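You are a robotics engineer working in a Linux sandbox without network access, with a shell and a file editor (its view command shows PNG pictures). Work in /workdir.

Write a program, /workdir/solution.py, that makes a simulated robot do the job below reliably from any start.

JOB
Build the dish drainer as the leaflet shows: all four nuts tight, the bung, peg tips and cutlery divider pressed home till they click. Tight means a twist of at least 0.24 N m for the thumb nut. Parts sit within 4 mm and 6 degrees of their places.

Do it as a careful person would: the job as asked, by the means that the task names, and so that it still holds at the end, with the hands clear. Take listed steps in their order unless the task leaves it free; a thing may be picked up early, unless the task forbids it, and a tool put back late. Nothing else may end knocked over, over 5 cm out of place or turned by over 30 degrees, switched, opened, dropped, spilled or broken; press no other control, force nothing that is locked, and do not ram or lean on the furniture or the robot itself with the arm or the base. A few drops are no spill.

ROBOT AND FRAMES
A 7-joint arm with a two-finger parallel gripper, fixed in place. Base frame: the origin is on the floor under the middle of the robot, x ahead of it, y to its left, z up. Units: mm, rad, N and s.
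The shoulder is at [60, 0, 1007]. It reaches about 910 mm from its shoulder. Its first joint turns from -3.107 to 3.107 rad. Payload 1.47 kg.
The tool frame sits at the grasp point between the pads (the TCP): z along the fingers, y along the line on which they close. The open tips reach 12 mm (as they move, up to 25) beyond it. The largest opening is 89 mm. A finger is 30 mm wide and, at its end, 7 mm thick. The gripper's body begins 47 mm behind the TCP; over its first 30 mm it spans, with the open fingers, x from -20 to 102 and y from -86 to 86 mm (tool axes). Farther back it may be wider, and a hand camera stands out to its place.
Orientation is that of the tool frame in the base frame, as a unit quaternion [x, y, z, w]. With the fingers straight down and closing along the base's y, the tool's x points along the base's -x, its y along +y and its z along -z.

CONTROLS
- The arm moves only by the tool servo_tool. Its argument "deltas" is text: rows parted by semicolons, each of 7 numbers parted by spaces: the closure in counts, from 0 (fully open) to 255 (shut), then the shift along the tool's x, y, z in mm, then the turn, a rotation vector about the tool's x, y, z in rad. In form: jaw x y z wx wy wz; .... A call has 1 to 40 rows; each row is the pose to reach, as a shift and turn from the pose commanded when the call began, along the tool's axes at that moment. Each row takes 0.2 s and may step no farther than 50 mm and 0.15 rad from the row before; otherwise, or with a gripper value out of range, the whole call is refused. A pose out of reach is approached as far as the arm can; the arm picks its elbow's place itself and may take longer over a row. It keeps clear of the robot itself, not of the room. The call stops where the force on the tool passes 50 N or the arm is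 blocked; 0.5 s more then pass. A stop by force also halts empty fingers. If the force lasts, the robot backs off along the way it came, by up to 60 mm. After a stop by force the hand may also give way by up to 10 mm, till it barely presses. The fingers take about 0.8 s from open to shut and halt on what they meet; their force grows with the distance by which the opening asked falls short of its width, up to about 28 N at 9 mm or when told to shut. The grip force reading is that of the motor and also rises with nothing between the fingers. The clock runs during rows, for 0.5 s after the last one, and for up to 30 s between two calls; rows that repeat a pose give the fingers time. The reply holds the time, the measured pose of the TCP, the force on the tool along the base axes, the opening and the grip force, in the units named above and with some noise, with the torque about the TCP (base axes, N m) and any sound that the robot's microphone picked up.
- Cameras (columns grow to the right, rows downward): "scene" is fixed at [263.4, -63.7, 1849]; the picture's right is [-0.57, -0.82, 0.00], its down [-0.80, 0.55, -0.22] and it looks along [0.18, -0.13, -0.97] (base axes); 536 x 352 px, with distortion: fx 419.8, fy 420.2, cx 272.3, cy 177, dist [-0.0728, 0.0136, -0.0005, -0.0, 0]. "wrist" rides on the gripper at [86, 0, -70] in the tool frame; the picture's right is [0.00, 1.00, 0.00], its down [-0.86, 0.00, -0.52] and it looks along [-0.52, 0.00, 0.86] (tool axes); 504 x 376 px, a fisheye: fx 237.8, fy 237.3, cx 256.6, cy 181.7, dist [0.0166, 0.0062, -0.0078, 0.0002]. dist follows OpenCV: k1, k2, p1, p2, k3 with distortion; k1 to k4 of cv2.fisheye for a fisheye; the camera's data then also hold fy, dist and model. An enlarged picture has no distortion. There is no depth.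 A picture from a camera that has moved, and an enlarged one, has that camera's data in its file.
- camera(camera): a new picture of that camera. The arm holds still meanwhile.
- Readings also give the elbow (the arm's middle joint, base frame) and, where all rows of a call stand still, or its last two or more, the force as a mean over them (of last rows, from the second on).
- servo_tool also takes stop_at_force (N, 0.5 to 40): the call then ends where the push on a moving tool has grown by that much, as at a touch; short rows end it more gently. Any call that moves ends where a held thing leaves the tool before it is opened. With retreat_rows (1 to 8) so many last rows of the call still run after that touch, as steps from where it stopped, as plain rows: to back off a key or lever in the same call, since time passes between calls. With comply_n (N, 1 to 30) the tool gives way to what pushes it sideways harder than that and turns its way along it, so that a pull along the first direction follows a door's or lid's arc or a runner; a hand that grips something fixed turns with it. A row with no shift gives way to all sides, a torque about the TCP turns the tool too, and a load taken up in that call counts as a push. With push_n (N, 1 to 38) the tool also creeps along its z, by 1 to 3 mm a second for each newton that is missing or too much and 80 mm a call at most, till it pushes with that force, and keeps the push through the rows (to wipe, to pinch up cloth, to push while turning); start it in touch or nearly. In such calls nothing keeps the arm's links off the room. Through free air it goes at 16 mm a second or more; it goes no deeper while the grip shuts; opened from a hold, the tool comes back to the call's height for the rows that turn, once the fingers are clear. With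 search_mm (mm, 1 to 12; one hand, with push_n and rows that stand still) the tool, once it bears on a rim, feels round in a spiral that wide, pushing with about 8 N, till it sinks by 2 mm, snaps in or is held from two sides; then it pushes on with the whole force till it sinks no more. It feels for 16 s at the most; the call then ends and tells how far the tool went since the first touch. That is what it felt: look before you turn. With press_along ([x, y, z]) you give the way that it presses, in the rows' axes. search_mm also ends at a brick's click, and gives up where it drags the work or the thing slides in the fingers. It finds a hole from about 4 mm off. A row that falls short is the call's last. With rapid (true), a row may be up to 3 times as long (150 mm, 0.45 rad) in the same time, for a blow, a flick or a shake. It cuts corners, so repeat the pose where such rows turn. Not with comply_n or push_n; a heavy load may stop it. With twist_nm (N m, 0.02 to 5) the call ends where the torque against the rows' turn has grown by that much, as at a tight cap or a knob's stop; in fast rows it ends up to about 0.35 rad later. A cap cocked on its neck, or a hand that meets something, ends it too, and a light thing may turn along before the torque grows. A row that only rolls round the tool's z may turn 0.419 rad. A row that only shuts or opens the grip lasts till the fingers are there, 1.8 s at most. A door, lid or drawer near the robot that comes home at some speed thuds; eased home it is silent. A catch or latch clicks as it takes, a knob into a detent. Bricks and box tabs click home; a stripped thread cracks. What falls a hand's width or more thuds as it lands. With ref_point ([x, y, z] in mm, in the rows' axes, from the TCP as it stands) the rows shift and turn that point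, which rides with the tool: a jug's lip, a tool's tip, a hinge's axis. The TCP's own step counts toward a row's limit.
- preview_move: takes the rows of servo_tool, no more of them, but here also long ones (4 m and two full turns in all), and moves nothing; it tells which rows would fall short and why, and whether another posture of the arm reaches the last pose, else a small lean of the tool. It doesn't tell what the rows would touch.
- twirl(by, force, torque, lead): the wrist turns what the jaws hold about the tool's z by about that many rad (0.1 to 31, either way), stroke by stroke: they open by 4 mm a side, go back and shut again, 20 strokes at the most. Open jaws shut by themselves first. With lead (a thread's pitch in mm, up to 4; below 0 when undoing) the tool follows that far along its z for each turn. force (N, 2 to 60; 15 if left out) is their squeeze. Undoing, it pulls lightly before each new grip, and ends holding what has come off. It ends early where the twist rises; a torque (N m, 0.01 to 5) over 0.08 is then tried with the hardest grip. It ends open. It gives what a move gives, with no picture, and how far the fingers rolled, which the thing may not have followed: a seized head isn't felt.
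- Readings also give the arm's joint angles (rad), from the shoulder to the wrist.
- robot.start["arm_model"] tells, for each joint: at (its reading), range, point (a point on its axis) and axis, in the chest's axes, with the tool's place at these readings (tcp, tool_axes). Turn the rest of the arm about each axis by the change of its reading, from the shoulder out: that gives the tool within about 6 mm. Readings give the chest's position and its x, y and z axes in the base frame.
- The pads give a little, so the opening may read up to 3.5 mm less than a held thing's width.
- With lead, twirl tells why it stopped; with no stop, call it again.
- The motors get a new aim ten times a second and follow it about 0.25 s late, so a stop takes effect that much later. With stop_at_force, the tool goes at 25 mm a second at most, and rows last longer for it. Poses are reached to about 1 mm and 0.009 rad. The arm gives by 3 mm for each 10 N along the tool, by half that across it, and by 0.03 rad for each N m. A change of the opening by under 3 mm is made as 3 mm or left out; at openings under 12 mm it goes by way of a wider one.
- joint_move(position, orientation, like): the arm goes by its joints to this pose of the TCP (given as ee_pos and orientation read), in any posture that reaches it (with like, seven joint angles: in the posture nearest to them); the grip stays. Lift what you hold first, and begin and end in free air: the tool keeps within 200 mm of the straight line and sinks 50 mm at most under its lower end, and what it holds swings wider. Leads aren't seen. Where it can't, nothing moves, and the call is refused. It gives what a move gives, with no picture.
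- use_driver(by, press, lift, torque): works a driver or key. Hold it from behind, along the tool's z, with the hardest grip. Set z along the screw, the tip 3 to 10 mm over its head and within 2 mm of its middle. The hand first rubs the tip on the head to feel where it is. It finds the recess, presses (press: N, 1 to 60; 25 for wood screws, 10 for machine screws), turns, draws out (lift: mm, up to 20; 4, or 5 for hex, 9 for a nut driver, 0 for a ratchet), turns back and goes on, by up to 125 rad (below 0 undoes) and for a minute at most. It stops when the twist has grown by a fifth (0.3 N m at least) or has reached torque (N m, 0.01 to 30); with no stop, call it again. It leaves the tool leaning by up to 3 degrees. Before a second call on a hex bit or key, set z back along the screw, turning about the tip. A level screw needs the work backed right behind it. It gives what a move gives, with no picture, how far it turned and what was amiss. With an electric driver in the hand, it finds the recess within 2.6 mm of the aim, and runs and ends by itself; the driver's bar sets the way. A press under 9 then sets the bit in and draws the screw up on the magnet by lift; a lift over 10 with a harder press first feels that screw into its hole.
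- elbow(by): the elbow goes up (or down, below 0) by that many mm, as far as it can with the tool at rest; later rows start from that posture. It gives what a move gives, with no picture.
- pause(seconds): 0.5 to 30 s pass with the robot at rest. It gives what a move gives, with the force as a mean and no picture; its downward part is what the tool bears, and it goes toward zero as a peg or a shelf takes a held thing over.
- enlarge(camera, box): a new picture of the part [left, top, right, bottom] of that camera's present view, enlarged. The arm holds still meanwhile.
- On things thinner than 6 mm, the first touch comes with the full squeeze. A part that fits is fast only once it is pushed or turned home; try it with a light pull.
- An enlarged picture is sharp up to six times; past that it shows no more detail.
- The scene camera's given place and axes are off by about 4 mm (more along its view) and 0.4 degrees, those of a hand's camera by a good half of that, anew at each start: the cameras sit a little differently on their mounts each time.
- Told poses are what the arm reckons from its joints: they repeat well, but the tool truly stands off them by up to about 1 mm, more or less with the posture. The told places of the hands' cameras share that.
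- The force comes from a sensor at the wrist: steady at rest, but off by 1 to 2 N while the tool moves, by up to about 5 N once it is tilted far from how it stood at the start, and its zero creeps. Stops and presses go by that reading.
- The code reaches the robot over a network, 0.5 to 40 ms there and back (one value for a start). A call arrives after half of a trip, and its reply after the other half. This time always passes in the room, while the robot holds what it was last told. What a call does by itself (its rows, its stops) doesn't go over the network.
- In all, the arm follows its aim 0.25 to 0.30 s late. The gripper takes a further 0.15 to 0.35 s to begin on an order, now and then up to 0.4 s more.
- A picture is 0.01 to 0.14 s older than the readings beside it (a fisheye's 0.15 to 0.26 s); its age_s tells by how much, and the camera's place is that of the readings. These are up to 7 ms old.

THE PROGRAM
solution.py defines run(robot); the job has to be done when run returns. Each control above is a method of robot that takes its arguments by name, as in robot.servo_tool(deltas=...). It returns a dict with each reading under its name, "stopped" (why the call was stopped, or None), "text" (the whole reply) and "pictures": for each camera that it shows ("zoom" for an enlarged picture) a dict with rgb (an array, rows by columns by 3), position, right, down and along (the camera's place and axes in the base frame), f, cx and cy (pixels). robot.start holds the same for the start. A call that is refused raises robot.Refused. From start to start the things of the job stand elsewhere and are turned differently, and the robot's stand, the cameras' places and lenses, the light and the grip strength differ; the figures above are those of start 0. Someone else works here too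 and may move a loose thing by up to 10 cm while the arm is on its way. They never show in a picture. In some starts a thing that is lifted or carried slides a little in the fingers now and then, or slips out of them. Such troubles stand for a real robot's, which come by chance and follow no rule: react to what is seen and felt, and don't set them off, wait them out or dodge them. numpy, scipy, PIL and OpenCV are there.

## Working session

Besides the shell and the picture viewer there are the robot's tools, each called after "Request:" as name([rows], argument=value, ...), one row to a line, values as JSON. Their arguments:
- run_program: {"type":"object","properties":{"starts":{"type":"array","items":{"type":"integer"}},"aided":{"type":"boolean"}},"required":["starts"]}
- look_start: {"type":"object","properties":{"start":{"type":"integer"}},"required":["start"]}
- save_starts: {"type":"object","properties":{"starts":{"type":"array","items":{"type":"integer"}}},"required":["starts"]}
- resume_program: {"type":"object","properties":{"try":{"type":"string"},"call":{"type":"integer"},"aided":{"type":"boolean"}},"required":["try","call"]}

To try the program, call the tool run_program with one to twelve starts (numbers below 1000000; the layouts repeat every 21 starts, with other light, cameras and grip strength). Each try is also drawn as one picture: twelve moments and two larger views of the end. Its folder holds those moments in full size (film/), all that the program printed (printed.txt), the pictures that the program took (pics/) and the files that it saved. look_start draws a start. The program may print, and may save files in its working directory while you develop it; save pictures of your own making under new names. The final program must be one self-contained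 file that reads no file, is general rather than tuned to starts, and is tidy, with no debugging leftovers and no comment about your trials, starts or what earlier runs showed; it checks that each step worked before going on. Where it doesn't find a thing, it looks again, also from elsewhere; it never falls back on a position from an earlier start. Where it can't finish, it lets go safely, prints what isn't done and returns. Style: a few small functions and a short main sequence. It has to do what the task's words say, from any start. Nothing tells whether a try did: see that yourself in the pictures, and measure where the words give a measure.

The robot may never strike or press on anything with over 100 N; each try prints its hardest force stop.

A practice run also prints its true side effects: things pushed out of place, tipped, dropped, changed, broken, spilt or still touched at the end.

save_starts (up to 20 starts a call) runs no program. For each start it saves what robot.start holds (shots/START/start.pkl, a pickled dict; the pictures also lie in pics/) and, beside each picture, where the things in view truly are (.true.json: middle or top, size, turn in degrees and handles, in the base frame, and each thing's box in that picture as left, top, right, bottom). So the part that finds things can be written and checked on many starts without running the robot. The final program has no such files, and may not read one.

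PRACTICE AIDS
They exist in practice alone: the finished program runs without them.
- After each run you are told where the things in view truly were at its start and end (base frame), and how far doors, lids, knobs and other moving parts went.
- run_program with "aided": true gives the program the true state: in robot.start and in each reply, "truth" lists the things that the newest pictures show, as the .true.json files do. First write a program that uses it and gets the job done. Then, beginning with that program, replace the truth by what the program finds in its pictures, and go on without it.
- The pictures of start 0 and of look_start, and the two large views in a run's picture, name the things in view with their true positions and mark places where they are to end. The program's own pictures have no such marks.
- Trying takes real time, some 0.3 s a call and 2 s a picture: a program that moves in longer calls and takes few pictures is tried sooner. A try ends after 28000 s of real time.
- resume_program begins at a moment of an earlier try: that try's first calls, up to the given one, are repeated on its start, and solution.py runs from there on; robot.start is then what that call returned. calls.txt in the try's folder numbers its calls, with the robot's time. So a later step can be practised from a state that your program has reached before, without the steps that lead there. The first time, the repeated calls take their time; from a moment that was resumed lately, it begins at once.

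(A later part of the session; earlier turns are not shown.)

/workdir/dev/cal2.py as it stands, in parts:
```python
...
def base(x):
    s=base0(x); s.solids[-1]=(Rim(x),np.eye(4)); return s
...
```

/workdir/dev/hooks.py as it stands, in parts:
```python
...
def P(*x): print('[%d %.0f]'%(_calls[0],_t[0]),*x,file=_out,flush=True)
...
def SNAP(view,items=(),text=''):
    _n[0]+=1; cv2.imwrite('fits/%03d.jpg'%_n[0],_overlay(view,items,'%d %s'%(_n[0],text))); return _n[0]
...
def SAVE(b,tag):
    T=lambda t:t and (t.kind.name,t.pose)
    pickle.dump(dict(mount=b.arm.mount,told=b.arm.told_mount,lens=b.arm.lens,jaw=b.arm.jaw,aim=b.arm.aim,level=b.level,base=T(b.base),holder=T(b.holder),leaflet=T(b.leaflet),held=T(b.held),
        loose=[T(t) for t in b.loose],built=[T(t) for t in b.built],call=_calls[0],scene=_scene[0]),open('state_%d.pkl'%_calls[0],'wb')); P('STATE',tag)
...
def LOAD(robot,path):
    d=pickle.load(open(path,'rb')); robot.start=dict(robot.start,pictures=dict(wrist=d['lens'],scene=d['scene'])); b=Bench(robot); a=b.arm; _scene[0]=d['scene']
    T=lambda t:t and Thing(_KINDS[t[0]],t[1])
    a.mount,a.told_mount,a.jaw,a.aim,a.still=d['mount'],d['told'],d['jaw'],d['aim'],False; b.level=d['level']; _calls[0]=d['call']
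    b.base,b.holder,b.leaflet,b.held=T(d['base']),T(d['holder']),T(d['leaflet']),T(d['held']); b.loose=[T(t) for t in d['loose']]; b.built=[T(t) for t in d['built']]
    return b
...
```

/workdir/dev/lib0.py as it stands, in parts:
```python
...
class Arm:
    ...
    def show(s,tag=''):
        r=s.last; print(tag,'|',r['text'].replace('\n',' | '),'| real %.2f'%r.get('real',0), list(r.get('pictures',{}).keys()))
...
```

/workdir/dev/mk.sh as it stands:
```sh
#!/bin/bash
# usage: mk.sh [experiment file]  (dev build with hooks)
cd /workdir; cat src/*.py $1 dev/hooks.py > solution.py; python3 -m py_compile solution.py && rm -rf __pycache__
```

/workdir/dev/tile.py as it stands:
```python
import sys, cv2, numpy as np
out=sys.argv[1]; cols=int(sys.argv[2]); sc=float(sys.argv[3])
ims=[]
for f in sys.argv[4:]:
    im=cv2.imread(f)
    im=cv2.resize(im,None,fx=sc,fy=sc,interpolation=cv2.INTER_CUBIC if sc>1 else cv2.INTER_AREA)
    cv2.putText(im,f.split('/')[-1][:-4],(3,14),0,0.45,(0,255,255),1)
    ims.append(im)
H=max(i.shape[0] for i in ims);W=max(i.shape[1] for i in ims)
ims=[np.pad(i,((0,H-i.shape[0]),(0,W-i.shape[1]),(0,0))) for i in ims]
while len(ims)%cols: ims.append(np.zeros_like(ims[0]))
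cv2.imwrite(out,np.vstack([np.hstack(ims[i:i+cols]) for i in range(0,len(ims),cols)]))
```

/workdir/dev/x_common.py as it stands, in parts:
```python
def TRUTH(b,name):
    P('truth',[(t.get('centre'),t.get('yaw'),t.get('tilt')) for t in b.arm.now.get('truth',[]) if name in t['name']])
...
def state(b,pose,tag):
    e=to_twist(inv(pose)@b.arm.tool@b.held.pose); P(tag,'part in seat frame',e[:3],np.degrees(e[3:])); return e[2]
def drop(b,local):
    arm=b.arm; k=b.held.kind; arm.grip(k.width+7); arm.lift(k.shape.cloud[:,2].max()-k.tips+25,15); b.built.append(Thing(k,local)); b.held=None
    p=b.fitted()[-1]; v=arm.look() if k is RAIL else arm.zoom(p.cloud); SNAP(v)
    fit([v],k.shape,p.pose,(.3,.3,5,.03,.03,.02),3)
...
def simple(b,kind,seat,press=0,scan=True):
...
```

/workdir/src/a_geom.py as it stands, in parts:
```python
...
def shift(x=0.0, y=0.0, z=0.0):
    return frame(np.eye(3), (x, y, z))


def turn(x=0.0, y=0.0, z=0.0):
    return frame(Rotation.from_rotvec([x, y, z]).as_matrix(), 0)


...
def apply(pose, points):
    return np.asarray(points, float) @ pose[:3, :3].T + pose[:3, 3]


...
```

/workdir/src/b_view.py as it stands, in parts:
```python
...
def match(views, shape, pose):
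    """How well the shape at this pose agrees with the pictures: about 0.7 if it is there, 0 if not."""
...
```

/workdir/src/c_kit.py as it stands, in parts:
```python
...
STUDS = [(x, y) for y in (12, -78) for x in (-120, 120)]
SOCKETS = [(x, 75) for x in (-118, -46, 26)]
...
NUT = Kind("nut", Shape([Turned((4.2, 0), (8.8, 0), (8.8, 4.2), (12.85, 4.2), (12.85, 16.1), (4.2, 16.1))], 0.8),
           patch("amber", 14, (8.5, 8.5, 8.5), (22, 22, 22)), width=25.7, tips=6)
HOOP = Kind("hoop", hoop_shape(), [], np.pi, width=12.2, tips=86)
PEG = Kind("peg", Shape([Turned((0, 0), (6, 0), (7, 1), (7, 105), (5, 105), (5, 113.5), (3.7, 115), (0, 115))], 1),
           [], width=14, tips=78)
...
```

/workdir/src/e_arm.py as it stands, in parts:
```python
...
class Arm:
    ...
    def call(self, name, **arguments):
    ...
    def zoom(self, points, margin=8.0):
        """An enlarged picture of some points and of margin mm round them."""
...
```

```bash
cd /workdir; cat > dev/show.sh <<'E'
#!/bin/bash
# compact log: show.sh run [from] [to]
f=$(ls -d runs/$1*|tail -1)/out.txt
awk -v a=${2:-0} -v b=${3:-99999} '{ if (match($0,/^\[[0-9]+/)) n=substr($0,2,RLENGTH-1)+0; if (n>=a && n<=b) print }' $f | grep -v ' pause ' | sed -e 's/the force on the tool changed by as much as was asked.*/F!/' -e 's/ j3\/7 [-0-9.]* [-0-9.]*//' | cut -c1-${W:-260}
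E
chmod +x dev/show.sh; dev/show.sh 012 13 | grep -v 'servo [0-9]* [0-9]* [^{]*$' | cut -c1-420
```

```text
[15 34]    fit calibrate BASE [1] 0.79 at [424.13 306.4  742.54] d [-6.42 -2.17  5.54] [-0.01 -0.08 -0.18] 0.1s
[18 39]    fit calibrate BASE [2] 0.81 at [427.35 309.64 742.91] d [-3.21  1.08  5.91] [-0.06  0.21 -0.12] 0.1s
[21 43]    fit calibrate BASE [3] 0.84 at [430.56 306.82 742.8 ] d [ 0.01 -1.75  5.8 ] [ 0.15  0.33 -0.16] 0.1s
[24 48]    fit calibrate BASE [4] 0.80 at [427.22 303.74 742.55] d [-3.33 -4.83  5.55] [ 0.26 -0.05 -0.11] 0.1s
[26 53]    servo 17 255 -0.0406 -0.0994 24 -0 -0 -0 {'stop_at_force': 4} > 388.5 340.1 777.7 F -0.2 -0.1 0.5 w 0.0 stopped in row 13: F!
[28 55] STATE calibrated
[28 55] [('hoop', array([602., 116., 744.])), ('hoop', array([625.,  89., 744.])), ('hoop', array([648.,  61., 744.])), ('hoop', array([672.,  34., 744.])), ('hoop', array([695.,   6., 744.])), ('peg', array([686., 172., 744.])), ('peg', array([724., 126., 744
[31 60] rescan bung [array([432.74,  64.24, 740.2 ])]
[34 64]    fit sight BUNG [6] 0.91 at [432.61  63.26 740.2 ] d [-0.13 -0.97 -0.  ] [ 0.  0. -0.] 0.1s
[36 67]    servo 5 166 0 0 21 -0 0 -0 {'stop_at_force': 8} > 432.8 62.8 775.6 F 0.1 0.3 0.3 w 31.2
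[38 68]    fit sight BUNG [7] 0.90 at [432.7   62.95 740.2 ] d [ 0.09 -0.31 -0.  ] [ 0.  0. -0.] 0.1s
[42 72]    fit sight_held BUNG [8] 0.66 at [432.48  62.62 769.44] d [-0.53 -0.71 -0.56] [-0.74 -0.21  0.  ] 0.1s
[46 76]    fit sight_held BUNG [9] 0.72 at [412.57 273.08 778.59] d [-0.17  0.84  0.15] [ 1.89  0.23 -0.01] 0.1s
[47 76]    fit sight_base BASE [10] 0.78 at [427.39 306.69 739.73] d [ 0.07 -0.01 -0.47] [-0.03  0.22 -0.07] 0.2s
[48 76]    fit sight_seat ? [11] 0.75 at [412.87 272.39 756.2 ] d [ 0.42  0.19 -0.  ] [0. 0. 0.] 0.1s
[49 78] hover part in seat frame [ 0.47 -0.32  7.99] [-0.23 -0.22 -0.08]
[49 78] STATE bung hover
[50 80]    servo 8 255 0.0738 -0.211 11 0 0 0 {'stop_at_force': 6} > 412.9 273.2 792.8 F -0.2 -0.3 0.0 w 14.8 stopped in row 8: F!
[50 80] touch part in seat frame [0.11 0.03 0.69] [-0.22 -0.11 -0.09]
[51 83]    servo 11 255 0.0103 -0.218 15.7 0.0042 -0.0008 -0.0015 {'stop_at_force': 39} > 412.9 272.9 788.8 F -9.2 -9.2 30.1 w 14.4 heard: snap
[51 83] pressed part in seat frame [-0.07 -0.03 -3.32] [ 0.13 -0.02  0.02]
[55 87]    fit drop BUNG [13] 0.86 at [412.47 272.31 754.42] d [ 0.02  0.1  -1.78] [ 0.24 -0.03  0.  ] 0.1s
[55 87] STATE bung done
[58 90] rescan rail [array([269.8 , 564.38, 740.2 ]), array([324.01, 509.47, 740.2 ])]
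[61 94]    fit sight RAIL [15] 0.94 at [324.29 508.58 740.2 ] d [ 0.28 -0.89 -0.  ] [-0.   -0.   -0.01] 0.1s
[63 96]    servo 4 146 0 -0 19.5 0 -0 -0 {'stop_at_force': 8} > 324.4 508.0 767.8 F 0.0 0.4 0.1 w 37.6
[65 97]    fit sight RAIL [16] 0.94 at [324.28 508.42 740.2 ] d [-0.01 -0.16 -0.  ] [-0.   -0.    0.04] 0.1s
[69 101]    fit sight_held RAIL [17] 0.91 at [324.73 508.67 770.49] d [ 0.14 -0.1  -0.31] [ 0.17 -0.07  0.02] 0.1s
[73 107]    fit sight_held RAIL [18] 0.83 at [436.99 314.29 799.75] d [-0.18  0.08 -0.03] [0.14 0.13 0.04] 0.1s
[74 107]    fit sight_base BASE [19] 0.77 at [427.31 306.73 739.88] d [-0.08  0.04 -0.32] [0.05 0.11 0.04] 0.2s
[75 108] hover part in seat frame [ 0.06 -0.55 32.86] [-0.02  0.02  0.12]
[75 108] STATE rail hover
[76 114]    servo 24 255 0.118 -0.212 36 0 -0 -0 {'stop_at_force': 6} > 436.9 314.5 781.2 F 0.1 0.3 -0.3 w 24.0 stopped in row 24: F!
[76 114] touch part in seat frame [-0.26  0.02 -0.15] [0.19 0.12 0.12]
[80 117]    fit drop RAIL [21] 0.83 at [436.83 314.26 752.96] d [ 0.07  0.14 -0.24] [-1.21 -0.    0.04] 0.1s
[80 117] STATE rail done
[83 123] rescan rail [array([270.17, 564.8 , 740.2 ])]
[86 127]    fit sight RAIL [23] 0.95 at [270.32 563.47 740.2 ] d [ 0.15 -1.33 -0.  ] [ 0.   -0.    0.02] 0.1s
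[88 130]    servo 4 146 0 0 19.5 0 -0 0 {'stop_at_force': 8} > 270.5 564.0 767.8 F 0.0 0.3 0.1 w 37.9
[90 131]    fit sight RAIL [24] 0.93 at [270.42 563.56 740.2 ] d [0.1 0.1 0. ] [-0.   -0.   -0.01] 0.1s
[94 135]    fit sight_held RAIL [25] 0.91 at [270.28 563.34 770.13] d [ 0.02 -0.14  0.03] [ 0.17 -0.09 -0.01] 0.1s
[98 140]    fit sight_held RAIL [26] 0.88 at [367.09 258.82 799.9 ] d [ 0.11  0.18 -0.23] [ 0.12 -0.02  0.02] 0.1s
[99 140]    fit sight_base BASE [27] 0.76 at [427.36 307.35 740.22] d [0.05 0.62 0.02] [-0.    0.01 -0.05] 0.2s
[100 141] hover part in seat frame [-0.66  0.22 32.9 ] [ 0.15  0.11 -0.07]
[100 141] STATE rail hover
[101 147]    servo 24 255 0.093 -0.251 36 0 -0 -0 {'stop_at_force': 6} > 365.7 259.8 780.9 F -0.1 0.0 0.6 w 24.0 stopped in row 24: F!
[101 147] touch part in seat frame [ 0.03 -0.6  -0.5 ] [ 0.04  0.06 -0.07]
[105 150]    fit drop RAIL [29] 0.84 at [365.87 259.48 752.53] d [ 0.01  0.1  -0.67] [ 0.61  0.07 -0.03] 0.1s
[105 150] STATE rail done
[108 154] rescan nut [array([168.36, 430.58, 740.2 ]), array([ 78.03, 458.08, 740.2 ])]
[111 158]    fit sight NUT [31] 0.80 at [168.52 430.06 740.2 ] d [ 0.16 -0.53 -0.  ] [ 0.  0. -0.] 0.1s
[113 160]    servo 4 135 0 0 15.1 0 -0 -0 {'stop_at_force': 8} > 168.1 429.8 770.8 F 0.3 0.3 0.3 w 41.5
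[115 161]    fit sight NUT [32] 0.71 at [168.73 429.95 740.2 ] d [ 0.21 -0.11 -0.  ] [ 0.  0. -0.] 0.1s
[119 165]    fit sight_held NUT [33] 0.70 at [168.   429.73 770.03] d [ 0.05 -0.01 -0.37] [ 0.37  0.38 -0.  ] 0.1s
[123 169]    fit sight_held NUT [34] 0.63 at [363.35 409.52 800.43] d [-0.1  -0.18  0.3 ] [-0.04  0.1  -0.  ] 0.1s
[124 169]    fit sight_base BASE [35] 0.76 at [427.95 307.19 740.37] d [ 0.59 -0.17  0.17] [-0.01  0.06  0.06] 0.2s
[125 169]    fit sight_seat ? [36] 0.43 at [363.55 408.78 771.2 ] d [ 0.07 -0.33  0.  ] [ 0.  0. -0.] 0.1s
[126 170] hover part in seat frame [ 0.19  0.09 15.04] [ 0.04 -0.19  0.07]
[126 170] STATE nut hover
[127 174]    servo 13 255 0.0605 -0.172 18 0 0 0 {'stop_at_force': 6} > 362.7 409.1 805.9 F 0.4 0.3 0.6 w 25.9 stopped in row 12: F!
[127 174] touch part in seat frame [-0.46 -0.17  3.74] [ 0.04 -0.19  0.07]
[127 174] STATE nut on
[128 193]    twirl {'by': 6.3, 'force': 15, 'torque': 0.3, 'lead': 1.5} > 363.0 408.8 804.4 F 0.1 0.3 0.4 w 38.9 fingers rolled: 6.301 strokes: 3
[128 193] twirled part in seat frame [-0.38 -0.32  2.23] [ -1.39   0.86 178.67]
[128 193] t: 192.9
ee_pos: [363.0, 408.8, 804.4]
orientation: [-0.435, 0.9, -0.004, 0.001]
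force: [0.1, 0.3, 0.4]
mean force: [0.09, 0.32, 0.29]
torque: [-0.05, 0.01, 0.0]
grip_width: 38.9
grasp_force: 0.0
joint angles: [1.323, 0.393, -0.403, 2.072, 0.22, 0.721, 3.021]
elbow: [118.2, 147.0, 1258.8]
chest position: [-0.0, 0.1, 1007.0]
chest axes: [[1.0, 0.0, 0.0], [0.0, 1.0, 0.0], [0.0, 0.0, 1.0]]
fingers rolled: 6.301
strokes: 3
[128 193] truth [([363.0, 408.0, 781.0], -163.0, 0), ([78.0, 457.0, 748.0], 83.0, 0), ([516.0, -22.0, 748.0], 11.0, 0)]
[130 194] truth [([363.0, 408.0, 781.0], -163.0, 0), ([78.0, 457.0, 748.0], 83.0, 0), ([516.0, -22.0, 748.0], 11.0, 0)]
[131 223]    twirl {'by': 6.3, 'force': 15, 'torque': 0.3, 'lead': 1.5} > 362.8 408.7 803.9 F 0.2 0.6 0.2 w 38.9 fingers rolled: 6.283 strokes: 3
[131 223] twirled part in seat frame [-0.62 -0.49  1.73] [ -1.14   0.88 178.88]
[131 223] t: 222.6
ee_pos: [362.8, 408.7, 803.9]
orientation: [-0.437, 0.9, -0.003, 0.0]
force: [0.2, 0.6, 0.2]
mean force: [0.18, 0.5, 0.21]
torque: [-0.08, 0.02, 0.0]
grip_width: 38.9
grasp_force: 0.0
joint angles: [1.213, 0.379, -0.288, 2.073, 0.154, 0.714, 3.065]
elbow: [128.0, 139.9, 1260.9]
chest position: [-0.0, 0.1, 1007.0]
chest axes: [[1.0, 0.0, 0.0], [0.0, 1.0, 0.0], [0.0, 0.0, 1.0]]
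fingers rolled: 6.283
strokes: 3
[131 223] truth [([363.0, 408.0, 780.0], -163.0, 0), ([78.0, 457.0, 748.0], 83.0, 0), ([516.0, -22.0, 748.0], 11.0, 0)]
[133 224] truth [([363.0, 408.0, 780.0], -163.0, 0), ([78.0, 457.0, 748.0], 83.0, 0), ([516.0, -22.0, 748.0], 11.0, 0)]
[134 251]    twirl {'by': 6.3, 'force': 15, 'torque': 0.3, 'lead': 1.5} > 363.3 408.9 802.1 F 0.0 0.5 0.3 w 38.9 fingers rolled: 6.283 strokes: 3
[134 251] twirled part in seat frame [-0.49 -0.05 -0.07] [ -0.37   0.67 179.04]
[134 251] t: 251.3
ee_pos: [363.3, 408.9, 802.1]
orientation: [-0.438, 0.899, 0.001, -0.002]
force: [0.0, 0.5, 0.3]
mean force: [0.03, 0.42, 0.35]
torque: [-0.08, -0.02, -0.02]
grip_width: 38.9
grasp_force: 0.0
joint angles: [1.208, 0.382, -0.286, 2.072, 0.168, 0.712, 3.049]
elbow: [128.9, 141.2, 1259.9]
chest position: [-0.0, 0.1, 1007.0]
chest axes: [[1.0, 0.0, 0.0], [0.0, 1.0, 0.0], [0.0, 0.0, 1.0]]
fingers rolled: 6.283
strokes: 3
[134 251] truth [([363.0, 408.0, 779.0], -163.0, 0), ([78.0, 457.0, 748.0], 83.0, 0), ([516.0, -22.0, 748.0], 11.0, 0)]
[136 252] truth [([363.0, 408.0, 779.0], -163.0, 0), ([78.0, 457.0, 748.0], 83.0, 0), ([516.0, -22.0, 748.0], 11.0, 0)]
[136 252] end
```

```bash
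cd /workdir && cat > dev/e8.py <<'E'
def run(robot):
    b=LOAD(robot,'/workdir/runs/012_start1/state_127.pkl'); arm=b.arm
    local=shift(*STUDS[0],31); pose=b.base.pose@local
    t=time.time()
    arm.call('twirl',by=31,force=15,torque=0.33,lead=1.25); state(b,pose,'twirled'); P(time.time()-t,arm.now['text']); SNAP(arm.zoom(apply(pose,NUT.shape.cloud))); TRUTH(b,'nut')
    drop(b,local); SAVE(b,'nut done')
    for x in (72,0,36):
        local,pose,goal=simple(b,HOOP,shift(x,-33,13)@turn(z=np.pi/2)); drop(b,local); SAVE(b,'hoop done'); TRUTH(b,'hoop')
    local,pose,goal=simple(b,PEG,shift(*SOCKETS[0],13)); drop(b,local); SAVE(b,'peg done'); TRUTH(b,'peg'); P(time.time()-t)
E
dev/mk.sh "dev/x_common.py dev/e8.py"; sed -n 125,130p runs/012_start1/calls.txt | cut -c1-100
```

```text
125 169.7 s enlarge
126 170.5 s servo_tool
127 173.5 s servo_tool
128 192.9 s twirl
129 193.9 s pause
130 194.0 s enlarge
```

Request:
resume_program(try="runs/012_start1", call=127, aided=true)

```text
start 1: the program crashed; ended at 249 s after 14 calls; force stops 0; side effects: none; picture: runs/013_start1/film.png
truly, at the start (base frame, mm): dish drainer base middle [427.0, 306.0, 761.0], turned -52.0 degrees; bamboo rail middle [324.0, 508.0, 749.0], turned 40.0 degrees; bamboo rail middle [270.0, 563.0, 749.0], turned 36.0 degrees; plate hoop middle [600.0, 112.0, 795.0], turned -50.0 degrees; plate hoop middle [623.0, 85.0, 795.0], turned -50.0 degrees; plate hoop middle [647.0, 58.0, 795.0], turned -50.0 degrees; plate hoop middle [667.0, 34.0, 795.0], turned -50.0 degrees; plate hoop middle [693.0, 3.0, 795.0], turned -50.0 degrees; glass peg middle [683.0, 170.0, 801.0], turned -50.0 degrees; glass peg middle [721.0, 124.0, 801.0], turned -50.0 degrees; glass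 peg middle [760.0, 78.0, 801.0], turned -50.0 degrees; cutlery cup middle [256.0, 672.0, 790.0], turned 19.0 degrees; drain bung middle [432.0, 63.0, 753.0], turned 75.0 degrees; thumb nut middle [169.0, 429.0, 748.0], turned -139.0 degrees; thumb nut middle [78.0, 457.0, 748.0], turned 83.0 degrees; thumb nut middle [516.0, -22.0, 748.0], turned 11.0 degrees
truly, at the end (base frame, mm): dish drainer base middle [427.0, 306.0, 761.0], turned -52.0 degrees; bamboo rail middle [437.0, 314.0, 762.0], turned -52.0 degrees; bamboo rail middle [365.0, 259.0, 762.0], turned 128.0 degrees; plate hoop middle [600.0, 112.0, 795.0], turned -50.0 degrees; plate hoop middle [623.0, 85.0, 795.0], turned -50.0 degrees; plate hoop middle [647.0, 58.0, 795.0], turned -50.0 degrees; plate hoop middle [667.0, 34.0, 795.0], turned -50.0 degrees; plate hoop middle [693.0, 3.0, 795.0], turned -50.0 degrees; glass peg middle [683.0, 170.0, 801.0], turned -50.0 degrees; glass peg middle [721.0, 124.0, 801.0], turned -50.0 degrees; glass peg middle [760.0, 78.0, 801.0], turned -50.0 degrees; cutlery cup middle [256.0, 672.0, 790.0], turned 19.0 degrees; drain bung middle [412.0, 271.0, 767.0], turned 98.0 degrees; thumb nut middle [363.0, 408.0, 779.0], turned -168.0 degrees; thumb nut middle [78.0, 457.0, 748.0], turned 83.0 degrees; thumb nut middle [516.0, -22.0, 748.0], turned 11.0 degrees
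Traceback (most recent call last):
  File "solution.py", line 1117, in run
    _scene[0]=robot.start.get('pictures',{}).get('scene'); _run2(robot)
                                                           ~~~~~^^^^^^^
  File "solution.py", line 1099, in run
    try: _run(Rec(robot))
         ~~~~^^^^^^^^^^^^
  File "solution.py", line 1050, in run
    local,pose,goal=simple(b,HOOP,shift(x,-33,13)@turn(z=np.pi/2)); drop(b,local); SAVE(b,'hoop done'); TRUTH(b,'hoop')
                    ~~~~~~^^^^^^^^^^^^^^^^^^^^^^^^^^^^^^^^^^^^^^^^
  File "solution.py", line 1035, in simple
    pick(b,part,b.base.pose@seat); sight_held(b)
    ~~~~^^^^^^^^^^^^^^^^^^^^^^^^^
  File "solution.py", line 956, in pick
    if not arm.move(goal, 5, stop_at_force=8):
           ~~~~~~~~^^^^^^^^^^^^^^^^^^^^^^^^^^
  File "solution.py", line 703, in move
    return self.follow([start @ from_twist(twist * (i + 1) / count) for i in range(count)], **options)
           ~~~~~~~~~~~^^^^^^^^^^^^^^^^^^^^^^^^^^^^^^^^^^^^^^^^^^^^^^^^^^^^^^^^^^^^^^^^^^^^^^^^^^^^^^^^
  File "solution.py", line 694, in follow
    if self.rows([to_twist(inv(self.aim) @ pose) for pose in poses[i:i + 40]], **options)["stopped"]:
       ~~~~~~~~~^^^^^^^^^^^^^^^^^^^^^^^^^^^^^^^^^^^^^^^^^^^^^^^^^^^^^^^^^^^^^^^^^^^^^^^^^
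  File "solution.py", line 687, in rows
    if self.call("servo_tool", deltas=deltas, **options)["stopped"]:
       ~~~~~~~~~^^^^^^^^^^^^^^^^^^^^^^^^^^^^^^^^^^^^^^^^
  File "solution.py", line 668, in call
    self.now = getattr(self.robot, name)(**arguments)
               ~~~~~~~~~~~~~~~~~~~~~~~~~^^^^^^^^^^^^^
  File "solution.py", line 1084, in f
    _calls[0]+=1; r=getattr(s._r,name)(**k)
                    ~~~~~~~~~~~~~~~~~~^^^^^
Refused: row 1 steps farther than a row can; nothing moved
```

```bash
cd /workdir; dev/show.sh 013 | cut -c1-420 | head -50
```

```text
[128 238]    twirl {'by': 31, 'force': 15, 'torque': 0.33, 'lead': 1.25} > 363.5 408.6 803.0 F -0.1 0.5 0.3 w 39.1 fingers rolled: 19.024 strokes: 7
[128 238] twirled part in seat frame [ 0.43 -0.44  0.83] [   0.97   -0.64 -160.45]
[128 238] 162.07117652893066 t: 238.1
ee_pos: [363.5, 408.6, 803.0]
orientation: [-0.362, 0.932, -0.002, -0.001]
force: [-0.1, 0.5, 0.3]
mean force: [-0.23, 0.42, -0.18]
torque: [-0.07, -0.03, -0.01]
grip_width: 39.1
grasp_force: 0.1
joint angles: [1.559, 0.456, -0.656, 2.061, 0.4, 0.756, 3.056]
elbow: [93.9, 166.1, 1252.0]
chest position: [-0.1, 0.0, 1006.9]
chest axes: [[1.0, 0.0, 0.0], [0.0, 1.0, 0.0], [0.0, 0.0, 1.0]]
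fingers rolled: 19.024
strokes: 7
[130 239] truth [([363.0, 408.0, 779.0], -168.0, 0), ([78.0, 457.0, 748.0], 83.0, 0), ([516.0, -22.0, 748.0], 11.0, 0)]
[131 240]    servo 1 161 0 0 0 0 0 0  > 363.5 408.7 803.0 F 0.0 0.5 0.4 w 33.1
[132 242]    servo 3 161 0.116 -0.105 -35.1 0 0 0  > 362.7 408.3 837.7 F -0.1 0.4 0.2 w 33.1
[134 243]    fit drop NUT [3] 0.68 at [363.33 409.02 770.5 ] d [-0.15 -0.09 -0.7 ] [ 0.87 -0.29 -0.  ] 0.1s
[134 243] STATE nut done
[135 244]    servo 2 161 0.206 -0.187 -62.2 -0 0 0  > 362.4 407.8 900.2 F -0.3 0.5 0.3 w 33.1
[136 246]    servo 27 199 21.5 -377 21.2 0.0051 -0.0048 -3.11  > 429.6 363.2 900.0 F 0.4 -0.2 0.0 w 19.2 out of reach, approached as far as the arm can: row 6 (row 6: joint 7 at its end (1 is at the shoulder); short by 6.0 mm and 0.052 rad)
[138 247]    fit sight HOOP [4] 0.77 at [599.83 114.41 744.2 ] d [-1.78 -1.68 -0.  ] [ 1.99  0.05 -0.36] 0.2s
[139 248]    servo 21 199 -159 -259 25.7 -0.0012 0.004 2.49  > 429.1 363.1 900.1 F 0.0 0.5 0.3 w 19.2 out of reach, approached as far as the arm can: row 1 (row 1: joint 7 at its end (1 is at the shoulder); short by 15.0 mm and 0.122 rad)
[140 249]    servo 40 199 -103 -167 29.6 -0.0049 0.0036 1.61 {'stop_at_force': 8} > 429.1 363.1 900.1 F 0.0 0.5 0.3 w 19.2 out of reach, approached as far as the arm can: row 1 (row 1: joint 7 at its end (1 is at the shoulder); short by 5.0 mm and 0.035 rad)
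[141 249] Traceback (most recent call last):
  File "solution.py", line 1099, in run
    try: _run(Rec(robot))
         ~~~~^^^^^^^^^^^^
  File "solution.py", line 1050, in run
    local,pose,goal=simple(b,HOOP,shift(x,-33,13)@turn(z=np.pi/2)); drop(b,local); SAVE(b,'hoop done'); TRUTH(b,'hoop')
                    ~~~~~~^^^^^^^^^^^^^^^^^^^^^^^^^^^^^^^^^^^^^^^^
  File "solution.py", line 1035, in simple
    pick(b,part,b.base.pose@seat); sight_held(b)
    ~~~~^^^^^^^^^^^^^^^^^^^^^^^^^
  File "solution.py", line 956, in pick
    if not arm.move(goal, 5, stop_at_force=8):
           ~~~~~~~~^^^^^^^^^^^^^^^^^^^^^^^^^^
  File "solution.py", line 703, in move
    return self.follow([start @ from_twist(twist * (i + 1) / count) for i in range(count)], **options)
           ~~~~~~~~~~~^^^^^^^^^^^^^^^^^^^^^^^^^^^^^^^^^^^^^^^^^^^^^^^^^^^^^^^^^^^^^^^^^^^^^^^^^^^^^^^^
  File "solution.py", line 694, in follow
    if self.rows([to_twist(inv(self.aim) @ pose) for pose in poses[i:i + 40]], **options)["stopped"]:
       ~~~~~~~~~^^^^^^^^^^^^^^^^^^^^^^^^^^^^^^^^^^^^^^^^^^^^^^^^^^^^^^^^^^^^^^^^^^^^^^^^^
  File "solution.py", line 687, in rows
    if self.call("servo_tool", deltas=deltas, **options)["stopped"]:
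       ~~~~~~~~~^^^^^^^^^^^^^^^^^^^^^^^^^^^^^^^^^^^^^^^^
  File "solution.py", line 668, in call
    self.now = getattr(self.robot, name)(**arguments)
```

Request:
resume_program(try="runs/012_start1", call=127, aided=true)

```text
start 1: the program ran to its end; ended at 397 s after 181 calls; force stops 0; side effects: none; picture: runs/014_start1/film.png
truly, at the start (base frame, mm): dish drainer base middle [427.0, 306.0, 761.0], turned -52.0 degrees; bamboo rail middle [324.0, 508.0, 749.0], turned 40.0 degrees; bamboo rail middle [270.0, 563.0, 749.0], turned 36.0 degrees; plate hoop middle [600.0, 112.0, 795.0], turned -50.0 degrees; plate hoop middle [623.0, 85.0, 795.0], turned -50.0 degrees; plate hoop middle [647.0, 58.0, 795.0], turned -50.0 degrees; plate hoop middle [667.0, 34.0, 795.0], turned -50.0 degrees; plate hoop middle [693.0, 3.0, 795.0], turned -50.0 degrees; glass peg middle [683.0, 170.0, 801.0], turned -50.0 degrees; glass peg middle [721.0, 124.0, 801.0], turned -50.0 degrees; glass peg middle [760.0, 78.0, 801.0], turned -50.0 degrees; cutlery cup middle [256.0, 672.0, 790.0], turned 19.0 degrees; drain bung middle [432.0, 63.0, 753.0], turned 75.0 degrees; thumb nut middle [169.0, 429.0, 748.0], turned -139.0 degrees; thumb nut middle [78.0, 457.0, 748.0], turned 83.0 degrees; thumb nut middle [516.0, -22.0, 748.0], turned 11.0 degrees
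truly, at the end (base frame, mm): dish drainer base middle [427.0, 306.0, 761.0], turned -52.0 degrees; bamboo rail middle [437.0, 314.0, 762.0], turned -52.0 degrees; bamboo rail middle [365.0, 259.0, 762.0], turned 128.0 degrees; plate hoop middle [447.0, 229.0, 804.0], turned -52.0 degrees; plate hoop middle [401.0, 287.0, 804.0], turned -52.0 degrees; plate hoop middle [423.0, 258.0, 804.0], turned -52.0 degrees; plate hoop middle [671.0, 29.0, 794.0], turned -50.0 degrees; plate hoop middle [693.0, 3.0, 795.0], turned -50.0 degrees; glass peg middle [414.0, 445.0, 810.0], turned 24.0 degrees; glass peg middle [721.0, 124.0, 801.0], turned -50.0 degrees; glass peg middle [760.0, 78.0, 801.0], turned -50.0 degrees; cutlery cup middle [552.0, 269.0, 803.0], turned -34.0 degrees; drain bung middle [412.0, 272.0, 767.0], turned 98.0 degrees; thumb nut middle [363.0, 408.0, 783.0], turned -161.0 degrees; thumb nut middle [78.0, 457.0, 748.0], turned 83.0 degrees; thumb nut middle [516.0, -22.0, 748.0], turned 11.0 degrees
```

```bash
cd /workdir; dev/show.sh 014 | grep -v 'servo [0-9]* [0-9]* [^{]*w [0-9.]*$' | grep -v STATE | cut -c1-250
```

```text
[131 177]    fit drop NUT [2] 0.67 at [363.25 409.26 775.5 ] d [-0.24  0.15  4.3 ] [0.23 0.1  0.  ] 0.1s
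[135 183]    fit sight HOOP [3] 0.85 at [599.24 114.66 744.2 ] d [-2.37 -1.43 -0.  ] [ 2.79 -0.11  0.15] 0.1s
[137 185]    servo 5 199 0 0 20.1 -0 -0 0 {'stop_at_force': 8} > 602.7 111.5 853.4 F 0.2 0.3 0.1 w 19.9
[139 186]    fit sight HOOP [4] 0.86 at [599.1  114.56 744.2 ] d [-0.13 -0.1   0.  ] [ 0.07 -0.   -0.09] 0.1s
[143 190]    fit sight_held HOOP [5] 0.75 at [598.48 114.52 774.55] d [-0.34  0.2   0.25] [0.21 0.2  0.18] 0.1s
[147 195]    fit sight_held HOOP [6] 0.75 at [445.82 230.67 788.28] d [-0.07  0.19  0.04] [ 0.14  0.04 -0.02] 0.1s
[148 195]    fit sight_base BASE [7] 0.74 at [426.94 306.75 740.37] d [-1.01 -0.44  0.17] [0.02 0.14 0.03] 0.2s
[149 195]    fit sight_seat ? [8] 0.55 at [445.69 230.38 753.2 ] d [ 0.35  0.66 -0.  ] [ 0.   -0.   -0.03] 0.1s
[150 196] hover part in seat frame [-0.03 -0.56 21.58] [-0.16  0.2  -0.15]
[151 200]    servo 17 255 0.0025 -1.27 25 0 -0 -0 {'stop_at_force': 6} > 446.2 231.8 862.8 F 0.1 0.4 0.9 w 12.0 stopped in row 17: F!
[151 200] touch part in seat frame [ 0.45 -0.43  0.28] [-0.16  0.2  -0.15]
[155 204]    fit drop HOOP [10] 0.78 at [445.54 229.58 753.21] d [ 0.21 -0.13  0.01] [ 1.81  0.63 -0.18] 0.1s
[155 204] truth [([447.0, 229.0, 804.0], -52.0, 2), ([623.0, 85.0, 795.0], -50.0, 3), ([647.0, 58.0, 795.0], -50.0, 3), ([667.0, 34.0, 795.0], -50.0, 3), ([693.0, 3.0, 795.0], -50.0, 3)]
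[159 208]    fit sight HOOP [11] 0.86 at [622.46  87.38 744.2 ] d [-2.5  -1.31 -0.  ] [ 2.83 -0.09  0.07] 0.2s
[161 211]    servo 5 199 0 -0 20.1 -0 0 0 {'stop_at_force': 8} > 625.4 84.3 854.4 F 0.1 0.5 0.4 w 19.9
[163 212]    fit sight HOOP [12] 0.86 at [622.36  87.01 744.19] d [-0.09 -0.36 -0.01] [-0.01  0.04  0.02] 0.1s
[167 216]    fit sight_held HOOP [13] 0.74 at [621.94  87.14 774.51] d [0.1  0.07 0.22] [-0.02  0.09  0.54] 0.1s
[171 221]    fit sight_held HOOP [14] 0.70 at [400.31 286.36 789.57] d [-0.03  0.44 -0.15] [ 0.25 -0.05 -0.11] 0.1s
[172 221]    fit sight_base BASE [15] 0.80 at [427.12 307.06 740.35] d [0.18 0.31 0.15] [ 0.02  0.09 -0.02] 0.2s
[173 221]    fit sight_seat ? [16] 0.55 at [401.56 287.36 753.2 ] d [ 0.43  0.64 -0.  ] [ 0.   -0.   -0.05] 0.1s
[174 223] hover part in seat frame [-0.01  0.19 22.78] [ 0.04  0.03 -0.05]
[175 227]    servo 17 255 -0.0793 -1.36 25 0 0 -0 {'stop_at_force': 6} > 401.5 288.5 864.0 F -0.2 0.2 3.2 w 12.0
[175 227] touch part in seat frame [ 0.31 -0.05  0.18] [ 0.05  0.03 -0.09]
[179 231]    fit drop HOOP [18] 0.73 at [401.16 286.72 753.3 ] d [ 0.03 -0.    0.1 ] [ 0.19  0.49 -0.12] 0.1s
[179 231] truth [([447.0, 229.0, 804.0], -52.0, 2), ([401.0, 287.0, 804.0], -52.0, 0), ([647.0, 57.0, 795.0], -50.0, 3), ([667.0, 34.0, 795.0], -50.0, 3), ([693.0, 3.0, 795.0], -50.0, 3)]
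[183 237]    fit sight HOOP [19] 0.85 at [645.69  59.68 744.2 ] d [-2.61 -1.6  -0.  ] [ 2.87 -0.13  0.1 ] 0.1s
[185 240]    servo 5 199 0 0 20.1 0 0 0 {'stop_at_force': 8} > 649.3 57.3 855.8 F -0.2 0.5 0.4 w 19.9
[187 241]    fit sight HOOP [20] 0.87 at [645.87  59.68 744.19] d [ 0.17 -0.01 -0.01] [ 0.02  0.06 -0.07] 0.1s
[191 244]    fit sight_held HOOP [21] 0.76 at [645.56  60.03 774.7 ] d [ 0.12 -0.22  0.11] [-0.13  0.12  0.59] 0.1s
[195 250]    fit sight_held HOOP [22] 0.73 at [423.23 258.86 789.34] d [-0.21  0.2   0.12] [0.1  0.04 0.02] 0.1s
[196 250]    fit sight_base BASE [23] 0.76 at [426.93 306.81 740.43] d [-0.19 -0.24  0.23] [0.01 0.11 0.  ] 0.3s
[197 250]    fit sight_seat ? [24] 0.55 at [423.56 258.85 753.2 ] d [ 0.43  0.72 -0.  ] [ 0.   -0.   -0.04] 0.1s
[198 252] hover part in seat frame [ 0.87 -0.04 22.54] [-0.03 -0.27  0.16]
[199 256]    servo 17 255 -0.0453 -1.2 25 0 0 0 {'stop_at_force': 6} > 423.8 260.5 864.8 F 0.1 0.6 0.8 w 12.0 stopped in row 17: F!
[199 256] touch part in seat frame [0.7  0.25 0.14] [ 0.   -0.16  0.15]
[203 259]    fit drop HOOP [26] 0.74 at [423.05 258.3  753.63] d [-0.07  0.17  0.43] [ 0.04  0.57 -0.01] 0.1s
[203 259] truth [([447.0, 229.0, 804.0], -52.0, 2), ([401.0, 287.0, 804.0], -52.0, 0), ([423.0, 258.0, 804.0], -52.0, 0), ([671.0, 29.0, 794.0], -50.0, 6), ([693.0, 3.0, 795.0], -50.0, 3)]
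[207 266]    fit sight PEG [27] 0.79 at [683.62 170.36 744.2 ] d [-1.88 -1.45 -0.  ] [ 0.41 -0.22  0.  ] 0.1s
[209 270]    servo 9 168 0 -0 42 0 0 0 {'stop_at_force': 8} > 682.8 169.8 847.1 F -0.1 0.5 0.3 w 30.0
[211 271]    fit sight PEG [28] 0.87 at [683.09 170.08 744.2 ] d [-0.53 -0.28 -0.  ] [-0.05  0.05  0.  ] 0.1s
[215 274]    fit sight_held PEG [29] 0.79 at [681.78 169.98 773.31] d [-0.79  0.17 -0.19] [-0.02  0.29 -0.  ] 0.1s
[219 280]    fit sight_held PEG [30] 0.81 at [413.38 445.86 793.35] d [0.01 0.36 0.14] [-0.03  0.04 -0.  ] 0.1s
[220 280]    fit sight_base BASE [31] 0.75 at [427.37 307.58 740.22] d [0.43 0.76 0.02] [-0.    0.06  0.02] 0.2s
[221 280]    fit sight_seat ? [32] 0.77 at [413.82 446.33 753.2 ] d [ 0.13 -0.4   0.  ] [0. 0. 0.] 0.1s
[222 281] hover part in seat frame [-0.42  0.16 26.55] [0.06 0.1  0.16]
[223 286]    servo 20 255 -0.0023 -0.234 29 0 -0 0 {'stop_at_force': 6} > 414.0 446.6 856.4 F -0.1 0.6 0.7 w 13.9 stopped in row 20: F!
[223 286] touch part in seat frame [ 0.1   0.13 -0.16] [ 0.18 -0.01  0.31]
[227 290]    fit drop PEG [34] 0.73 at [414.04 446.52 753.59] d [ 0.35 -0.21  0.39] [0.1  0.23 0.  ] 0.1s
[227 290] truth [([414.0, 445.0, 810.0], 23.0, 0), ([721.0, 124.0, 801.0], -50.0, 0), ([760.0, 78.0, 801.0], -50.0, 0)]
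[227 290] 246.16725301742554
[230 295] rescan tip [array([472.74,  13.3 , 740.2 ]), array([556.04, -64.36, 740.2 ]), array([ 649.57, -134.59,  740.2 ]), array([ 649.53, -134.6 ,  740.2 ])]
[233 300]    fit sight TIP [36] 0.91 at [472.56  12.13 740.2 ] d [-0.19 -1.17 -0.  ] [ 0. -0. -0.] 0.1s
[235 302]    servo 5 148 0 -0 23.5 -0 0 -0 {'stop_at_force': 8} > 473.1 12.2 768.0 F 0.0 0.6 0.2 w 37.6
[237 304]    fit sight TIP [37] 0.90 at [472.85  12.12 740.2 ] d [ 0.29 -0.01  0.  ] [ 0. -0.  0.] 0.1s
[241 307]    fit sight_held TIP [38] 0.34 at [472.55  12.97 769.45] d [ 0.    0.59 -0.05] [ 0.64 -0.18 -0.  ] 0.1s
[245 314]    fit sight_held TIP [39] 0.42 at [411.38 448.83 886.44] d [-0.42  1.81  1.34] [ 1.99  0.36 -0.  ] 0.1s
[246 314]    fit sight_base BASE [40] 0.71 at [427.24 307.59 740.3 ] d [-0.12  0.01  0.1 ] [-0.03  0.05 -0.01] 0.2s
[247 314]    fit sight_seat ? [41] 0.70 at [414.11 446.17 858.2 ] d [ 0.51 -0.57  0.  ] [ 0. -0.  0.] 0.1s
[248 315] hover part in seat frame [-0.22  0.56 13.82] [-0.04 -0.01  0.19]
[249 318]    servo 12 255 -0.0741 -0.522 17 0 -0 -0 {'stop_at_force': 6} > 413.6 446.0 891.6 F 0.1 0.5 1.1 w 20.4 stopped in row 10: F!
[249 318] touch part in seat frame [0.91 0.87 6.73] [-0.03 -0.52  0.2 ]
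[250 322]    servo 15 255 -0.968 0.196 21.7 0.0006 -0.0091 0.0032 {'stop_at_force': 39} > 415.0 447.5 885.4 F -1.0 0.8 20.5 w 20.4 heard: snap
[250 322] pressed part in seat frame [3.12 0.63 0.54] [-0.09 -0.88  0.2 ]
[254 326]    fit drop TIP [43] 0.88 at [414.27 445.93 858.44] d [ 0.67 -0.81  0.24] [-0.34 -0.45  0.  ] 0.1s
[254 326] 355.45128536224365
[257 329] rescan cup [array([255.92, 674.26, 740.2 ])]
[260 335]    fit sight CUP [45] 0.96 at [256.07 673.08 740.2 ] d [ 0.15 -1.17 -0.  ] [ 0.  0. -0.] 0.1s
[262 338]    servo 8 46 -5.53 0 36.6 0 0 -0 {'stop_at_force': 8} > 256.5 673.8 831.9 F 0.1 0.3 -0.1 w 72.8
[264 339]    fit sight CUP [46] 0.95 at [256.34 673.05 740.2 ] d [ 0.28 -0.03 -0.  ] [0. 0. 0.] 0.1s
[268 344]    fit sight_held CUP [47] 0.90 at [255.87 672.94 769.93] d [-0.3   0.45 -0.07] [0.19 0.27 0.05] 0.1s
[272 352]    fit sight_held CUP [48] 0.86 at [550.75 269.92 780.3 ] d [-0.18  0.16  0.06] [-0.02  0.1   0.01] 0.1s
[273 352]    fit sight_base BASE [49] 0.61 at [427.54 306.47 740.68] d [ 0.3  -1.12  0.48] [0.02 0.1  0.03] 0.2s
[274 352]    fit sight_seat ? [50] 0.68 at [552.06 269.24 753.2 ] d [ 0.11 -0.04  0.  ] [-0.  0. -0.] 0.1s
[275 353] hover part in seat frame [-0.2   0.71 13.2 ] [ 0.13  0.08 -0.18]
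[276 356]    servo 11 255 -2.37 -0.0963 15.8 -0 0 0 {'stop_at_force': 6} > 552.8 270.0 845.3 F 0.1 0.1 2.7 w 56.4
[276 356] touch part in seat frame [-0.64  0.62 -0.1 ] [ 0.19  0.19 -0.28]
[280 360]    fit drop CUP [52] 0.91 at [552.17 269.61 752.99] d [ 0.22  0.34 -0.21] [-0.17  0.1  -0.01] 0.1s
[280 360] truth [([552.0, 269.0, 803.0], -34.0, 0)]
[280 360] 422.74143624305725
[283 365] rescan divider [array([145.99, 593.88, 740.2 ])]
[286 369]    fit sight DIVIDER [54] 0.90 at [147.01 592.5  740.2 ] d [ 1.02 -1.38 -0.  ] [ 0.   -0.   -0.06] 0.1s
[288 371]    servo 3 42 0 0 14.8 0 0 0 {'stop_at_force': 8} > 146.4 591.8 768.2 F 0.1 0.7 0.2 w 74.4
[290 372]    fit sight DIVIDER [55] 0.82 at [146.89 592.37 740.2 ] d [-0.12 -0.14 -0.  ] [ 0.   -0.    0.12] 0.1s
[294 377]    fit sight_held DIVIDER [56] 0.79 at [146.94 592.04 770.55] d [0.16 0.07 0.15] [ 0.14 -0.15 -0.08] 0.1s
[298 385]    fit sight_held DIVIDER [57] 0.78 at [552.38 269.18 871.12] d [-0.08 -0.01  0.07] [ 0.01 -0.01  0.06] 0.1s
[299 385]    fit sight_base BASE [58] 0.65 at [427.14 306.5  740.81] d [-0.41  0.03  0.61] [0.01 0.08 0.  ] 0.2s
[300 385]    fit sight_seat ? [59] 0.70 at [552.39 269.85 846.5 ] d [ 0.85  0.55 -0.  ] [ 0. -0.  0.] 0.1s
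[301 387] hover part in seat frame [ 0.43  0.08 10.62] [ 0.11 -0.18  0.09]
[302 390]    servo 10 255 0.0877 -0.0704 13.7 -0 0 0 {'stop_at_force': 6} > 552.3 269.8 875.9 F -0.4 0.1 1.2 w 58.0 stopped in row 10: F!
[302 390] touch part in seat frame [ 0.67 -0.11  1.32] [ 0.11 -0.18  0.09]
[303 392]    servo 11 255 -0.524 -0.214 16.3 -0.002 -0.0032 0.0015 {'stop_at_force': 39} > 554.1 271.2 872.6 F -3.9 -1.7 19.0 w 58.0
[303 392] pressed part in seat frame [ 3.1  -0.35 -1.97] [-0.36 -0.5   0.09]
[307 397]    fit drop DIVIDER [61] 0.83 at [551.88 269.71 847.51] d [0.34 0.41 1.01] [0.07 0.04 0.05] 0.1s
[307 397] 506.889128446579
[308 397] end
```

View /workdir/runs/014_start1/film.png

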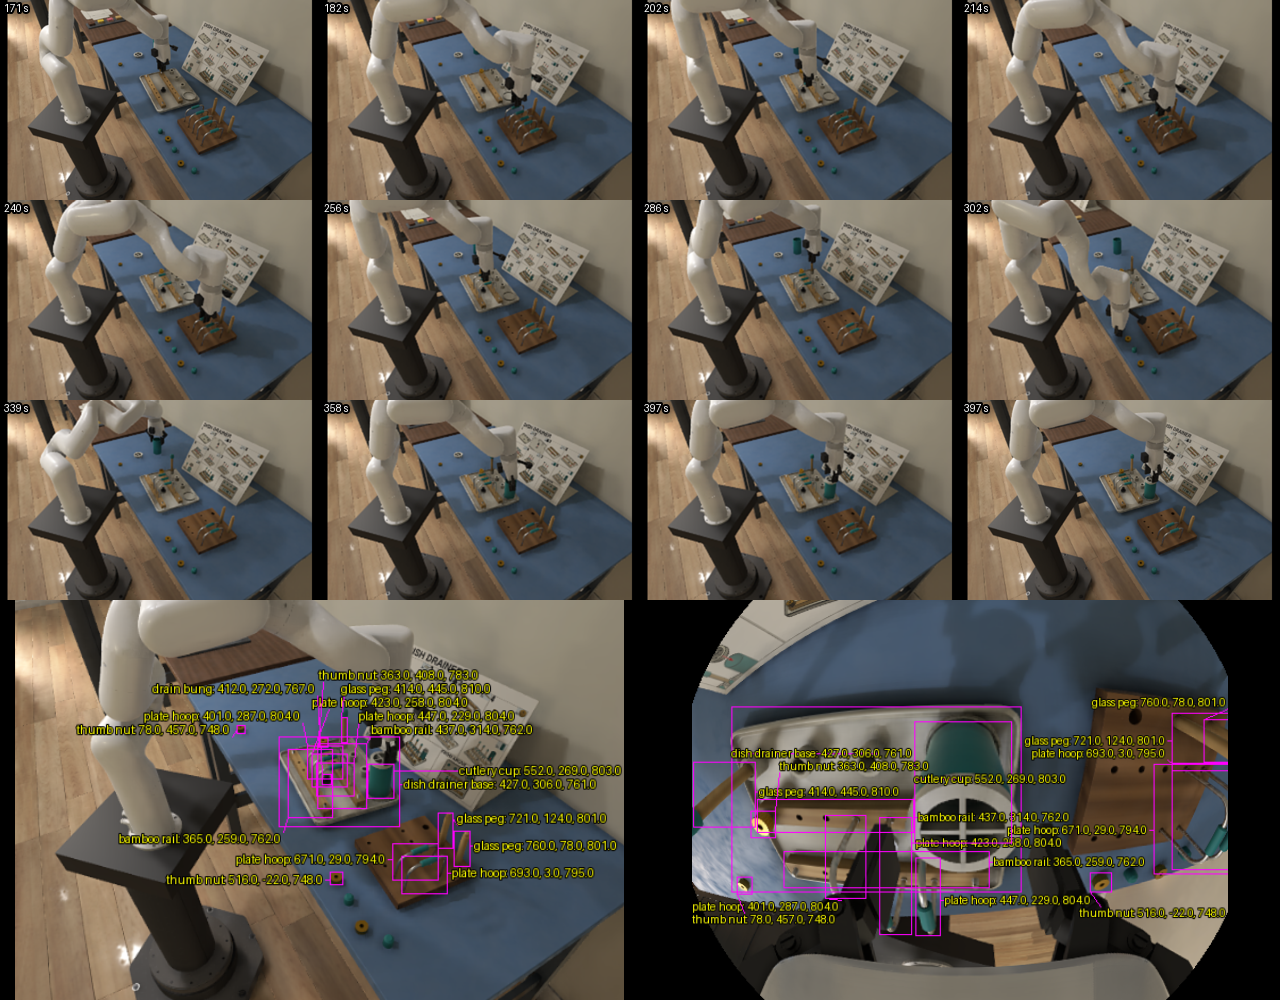

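```bash
cd /workdir && cd runs/014_start1/fits && python3 ../../../dev/tile.py /workdir/dev/t.png 4 0.75 038.jpg 039.jpg 041.jpg 042.jpg 008.jpg 059.jpg 060.jpg 002.jpg; python3 -c "
import cv2; print(cv2.imread('038.jpg').shape)"
```

```text
(504, 504, 3)
```

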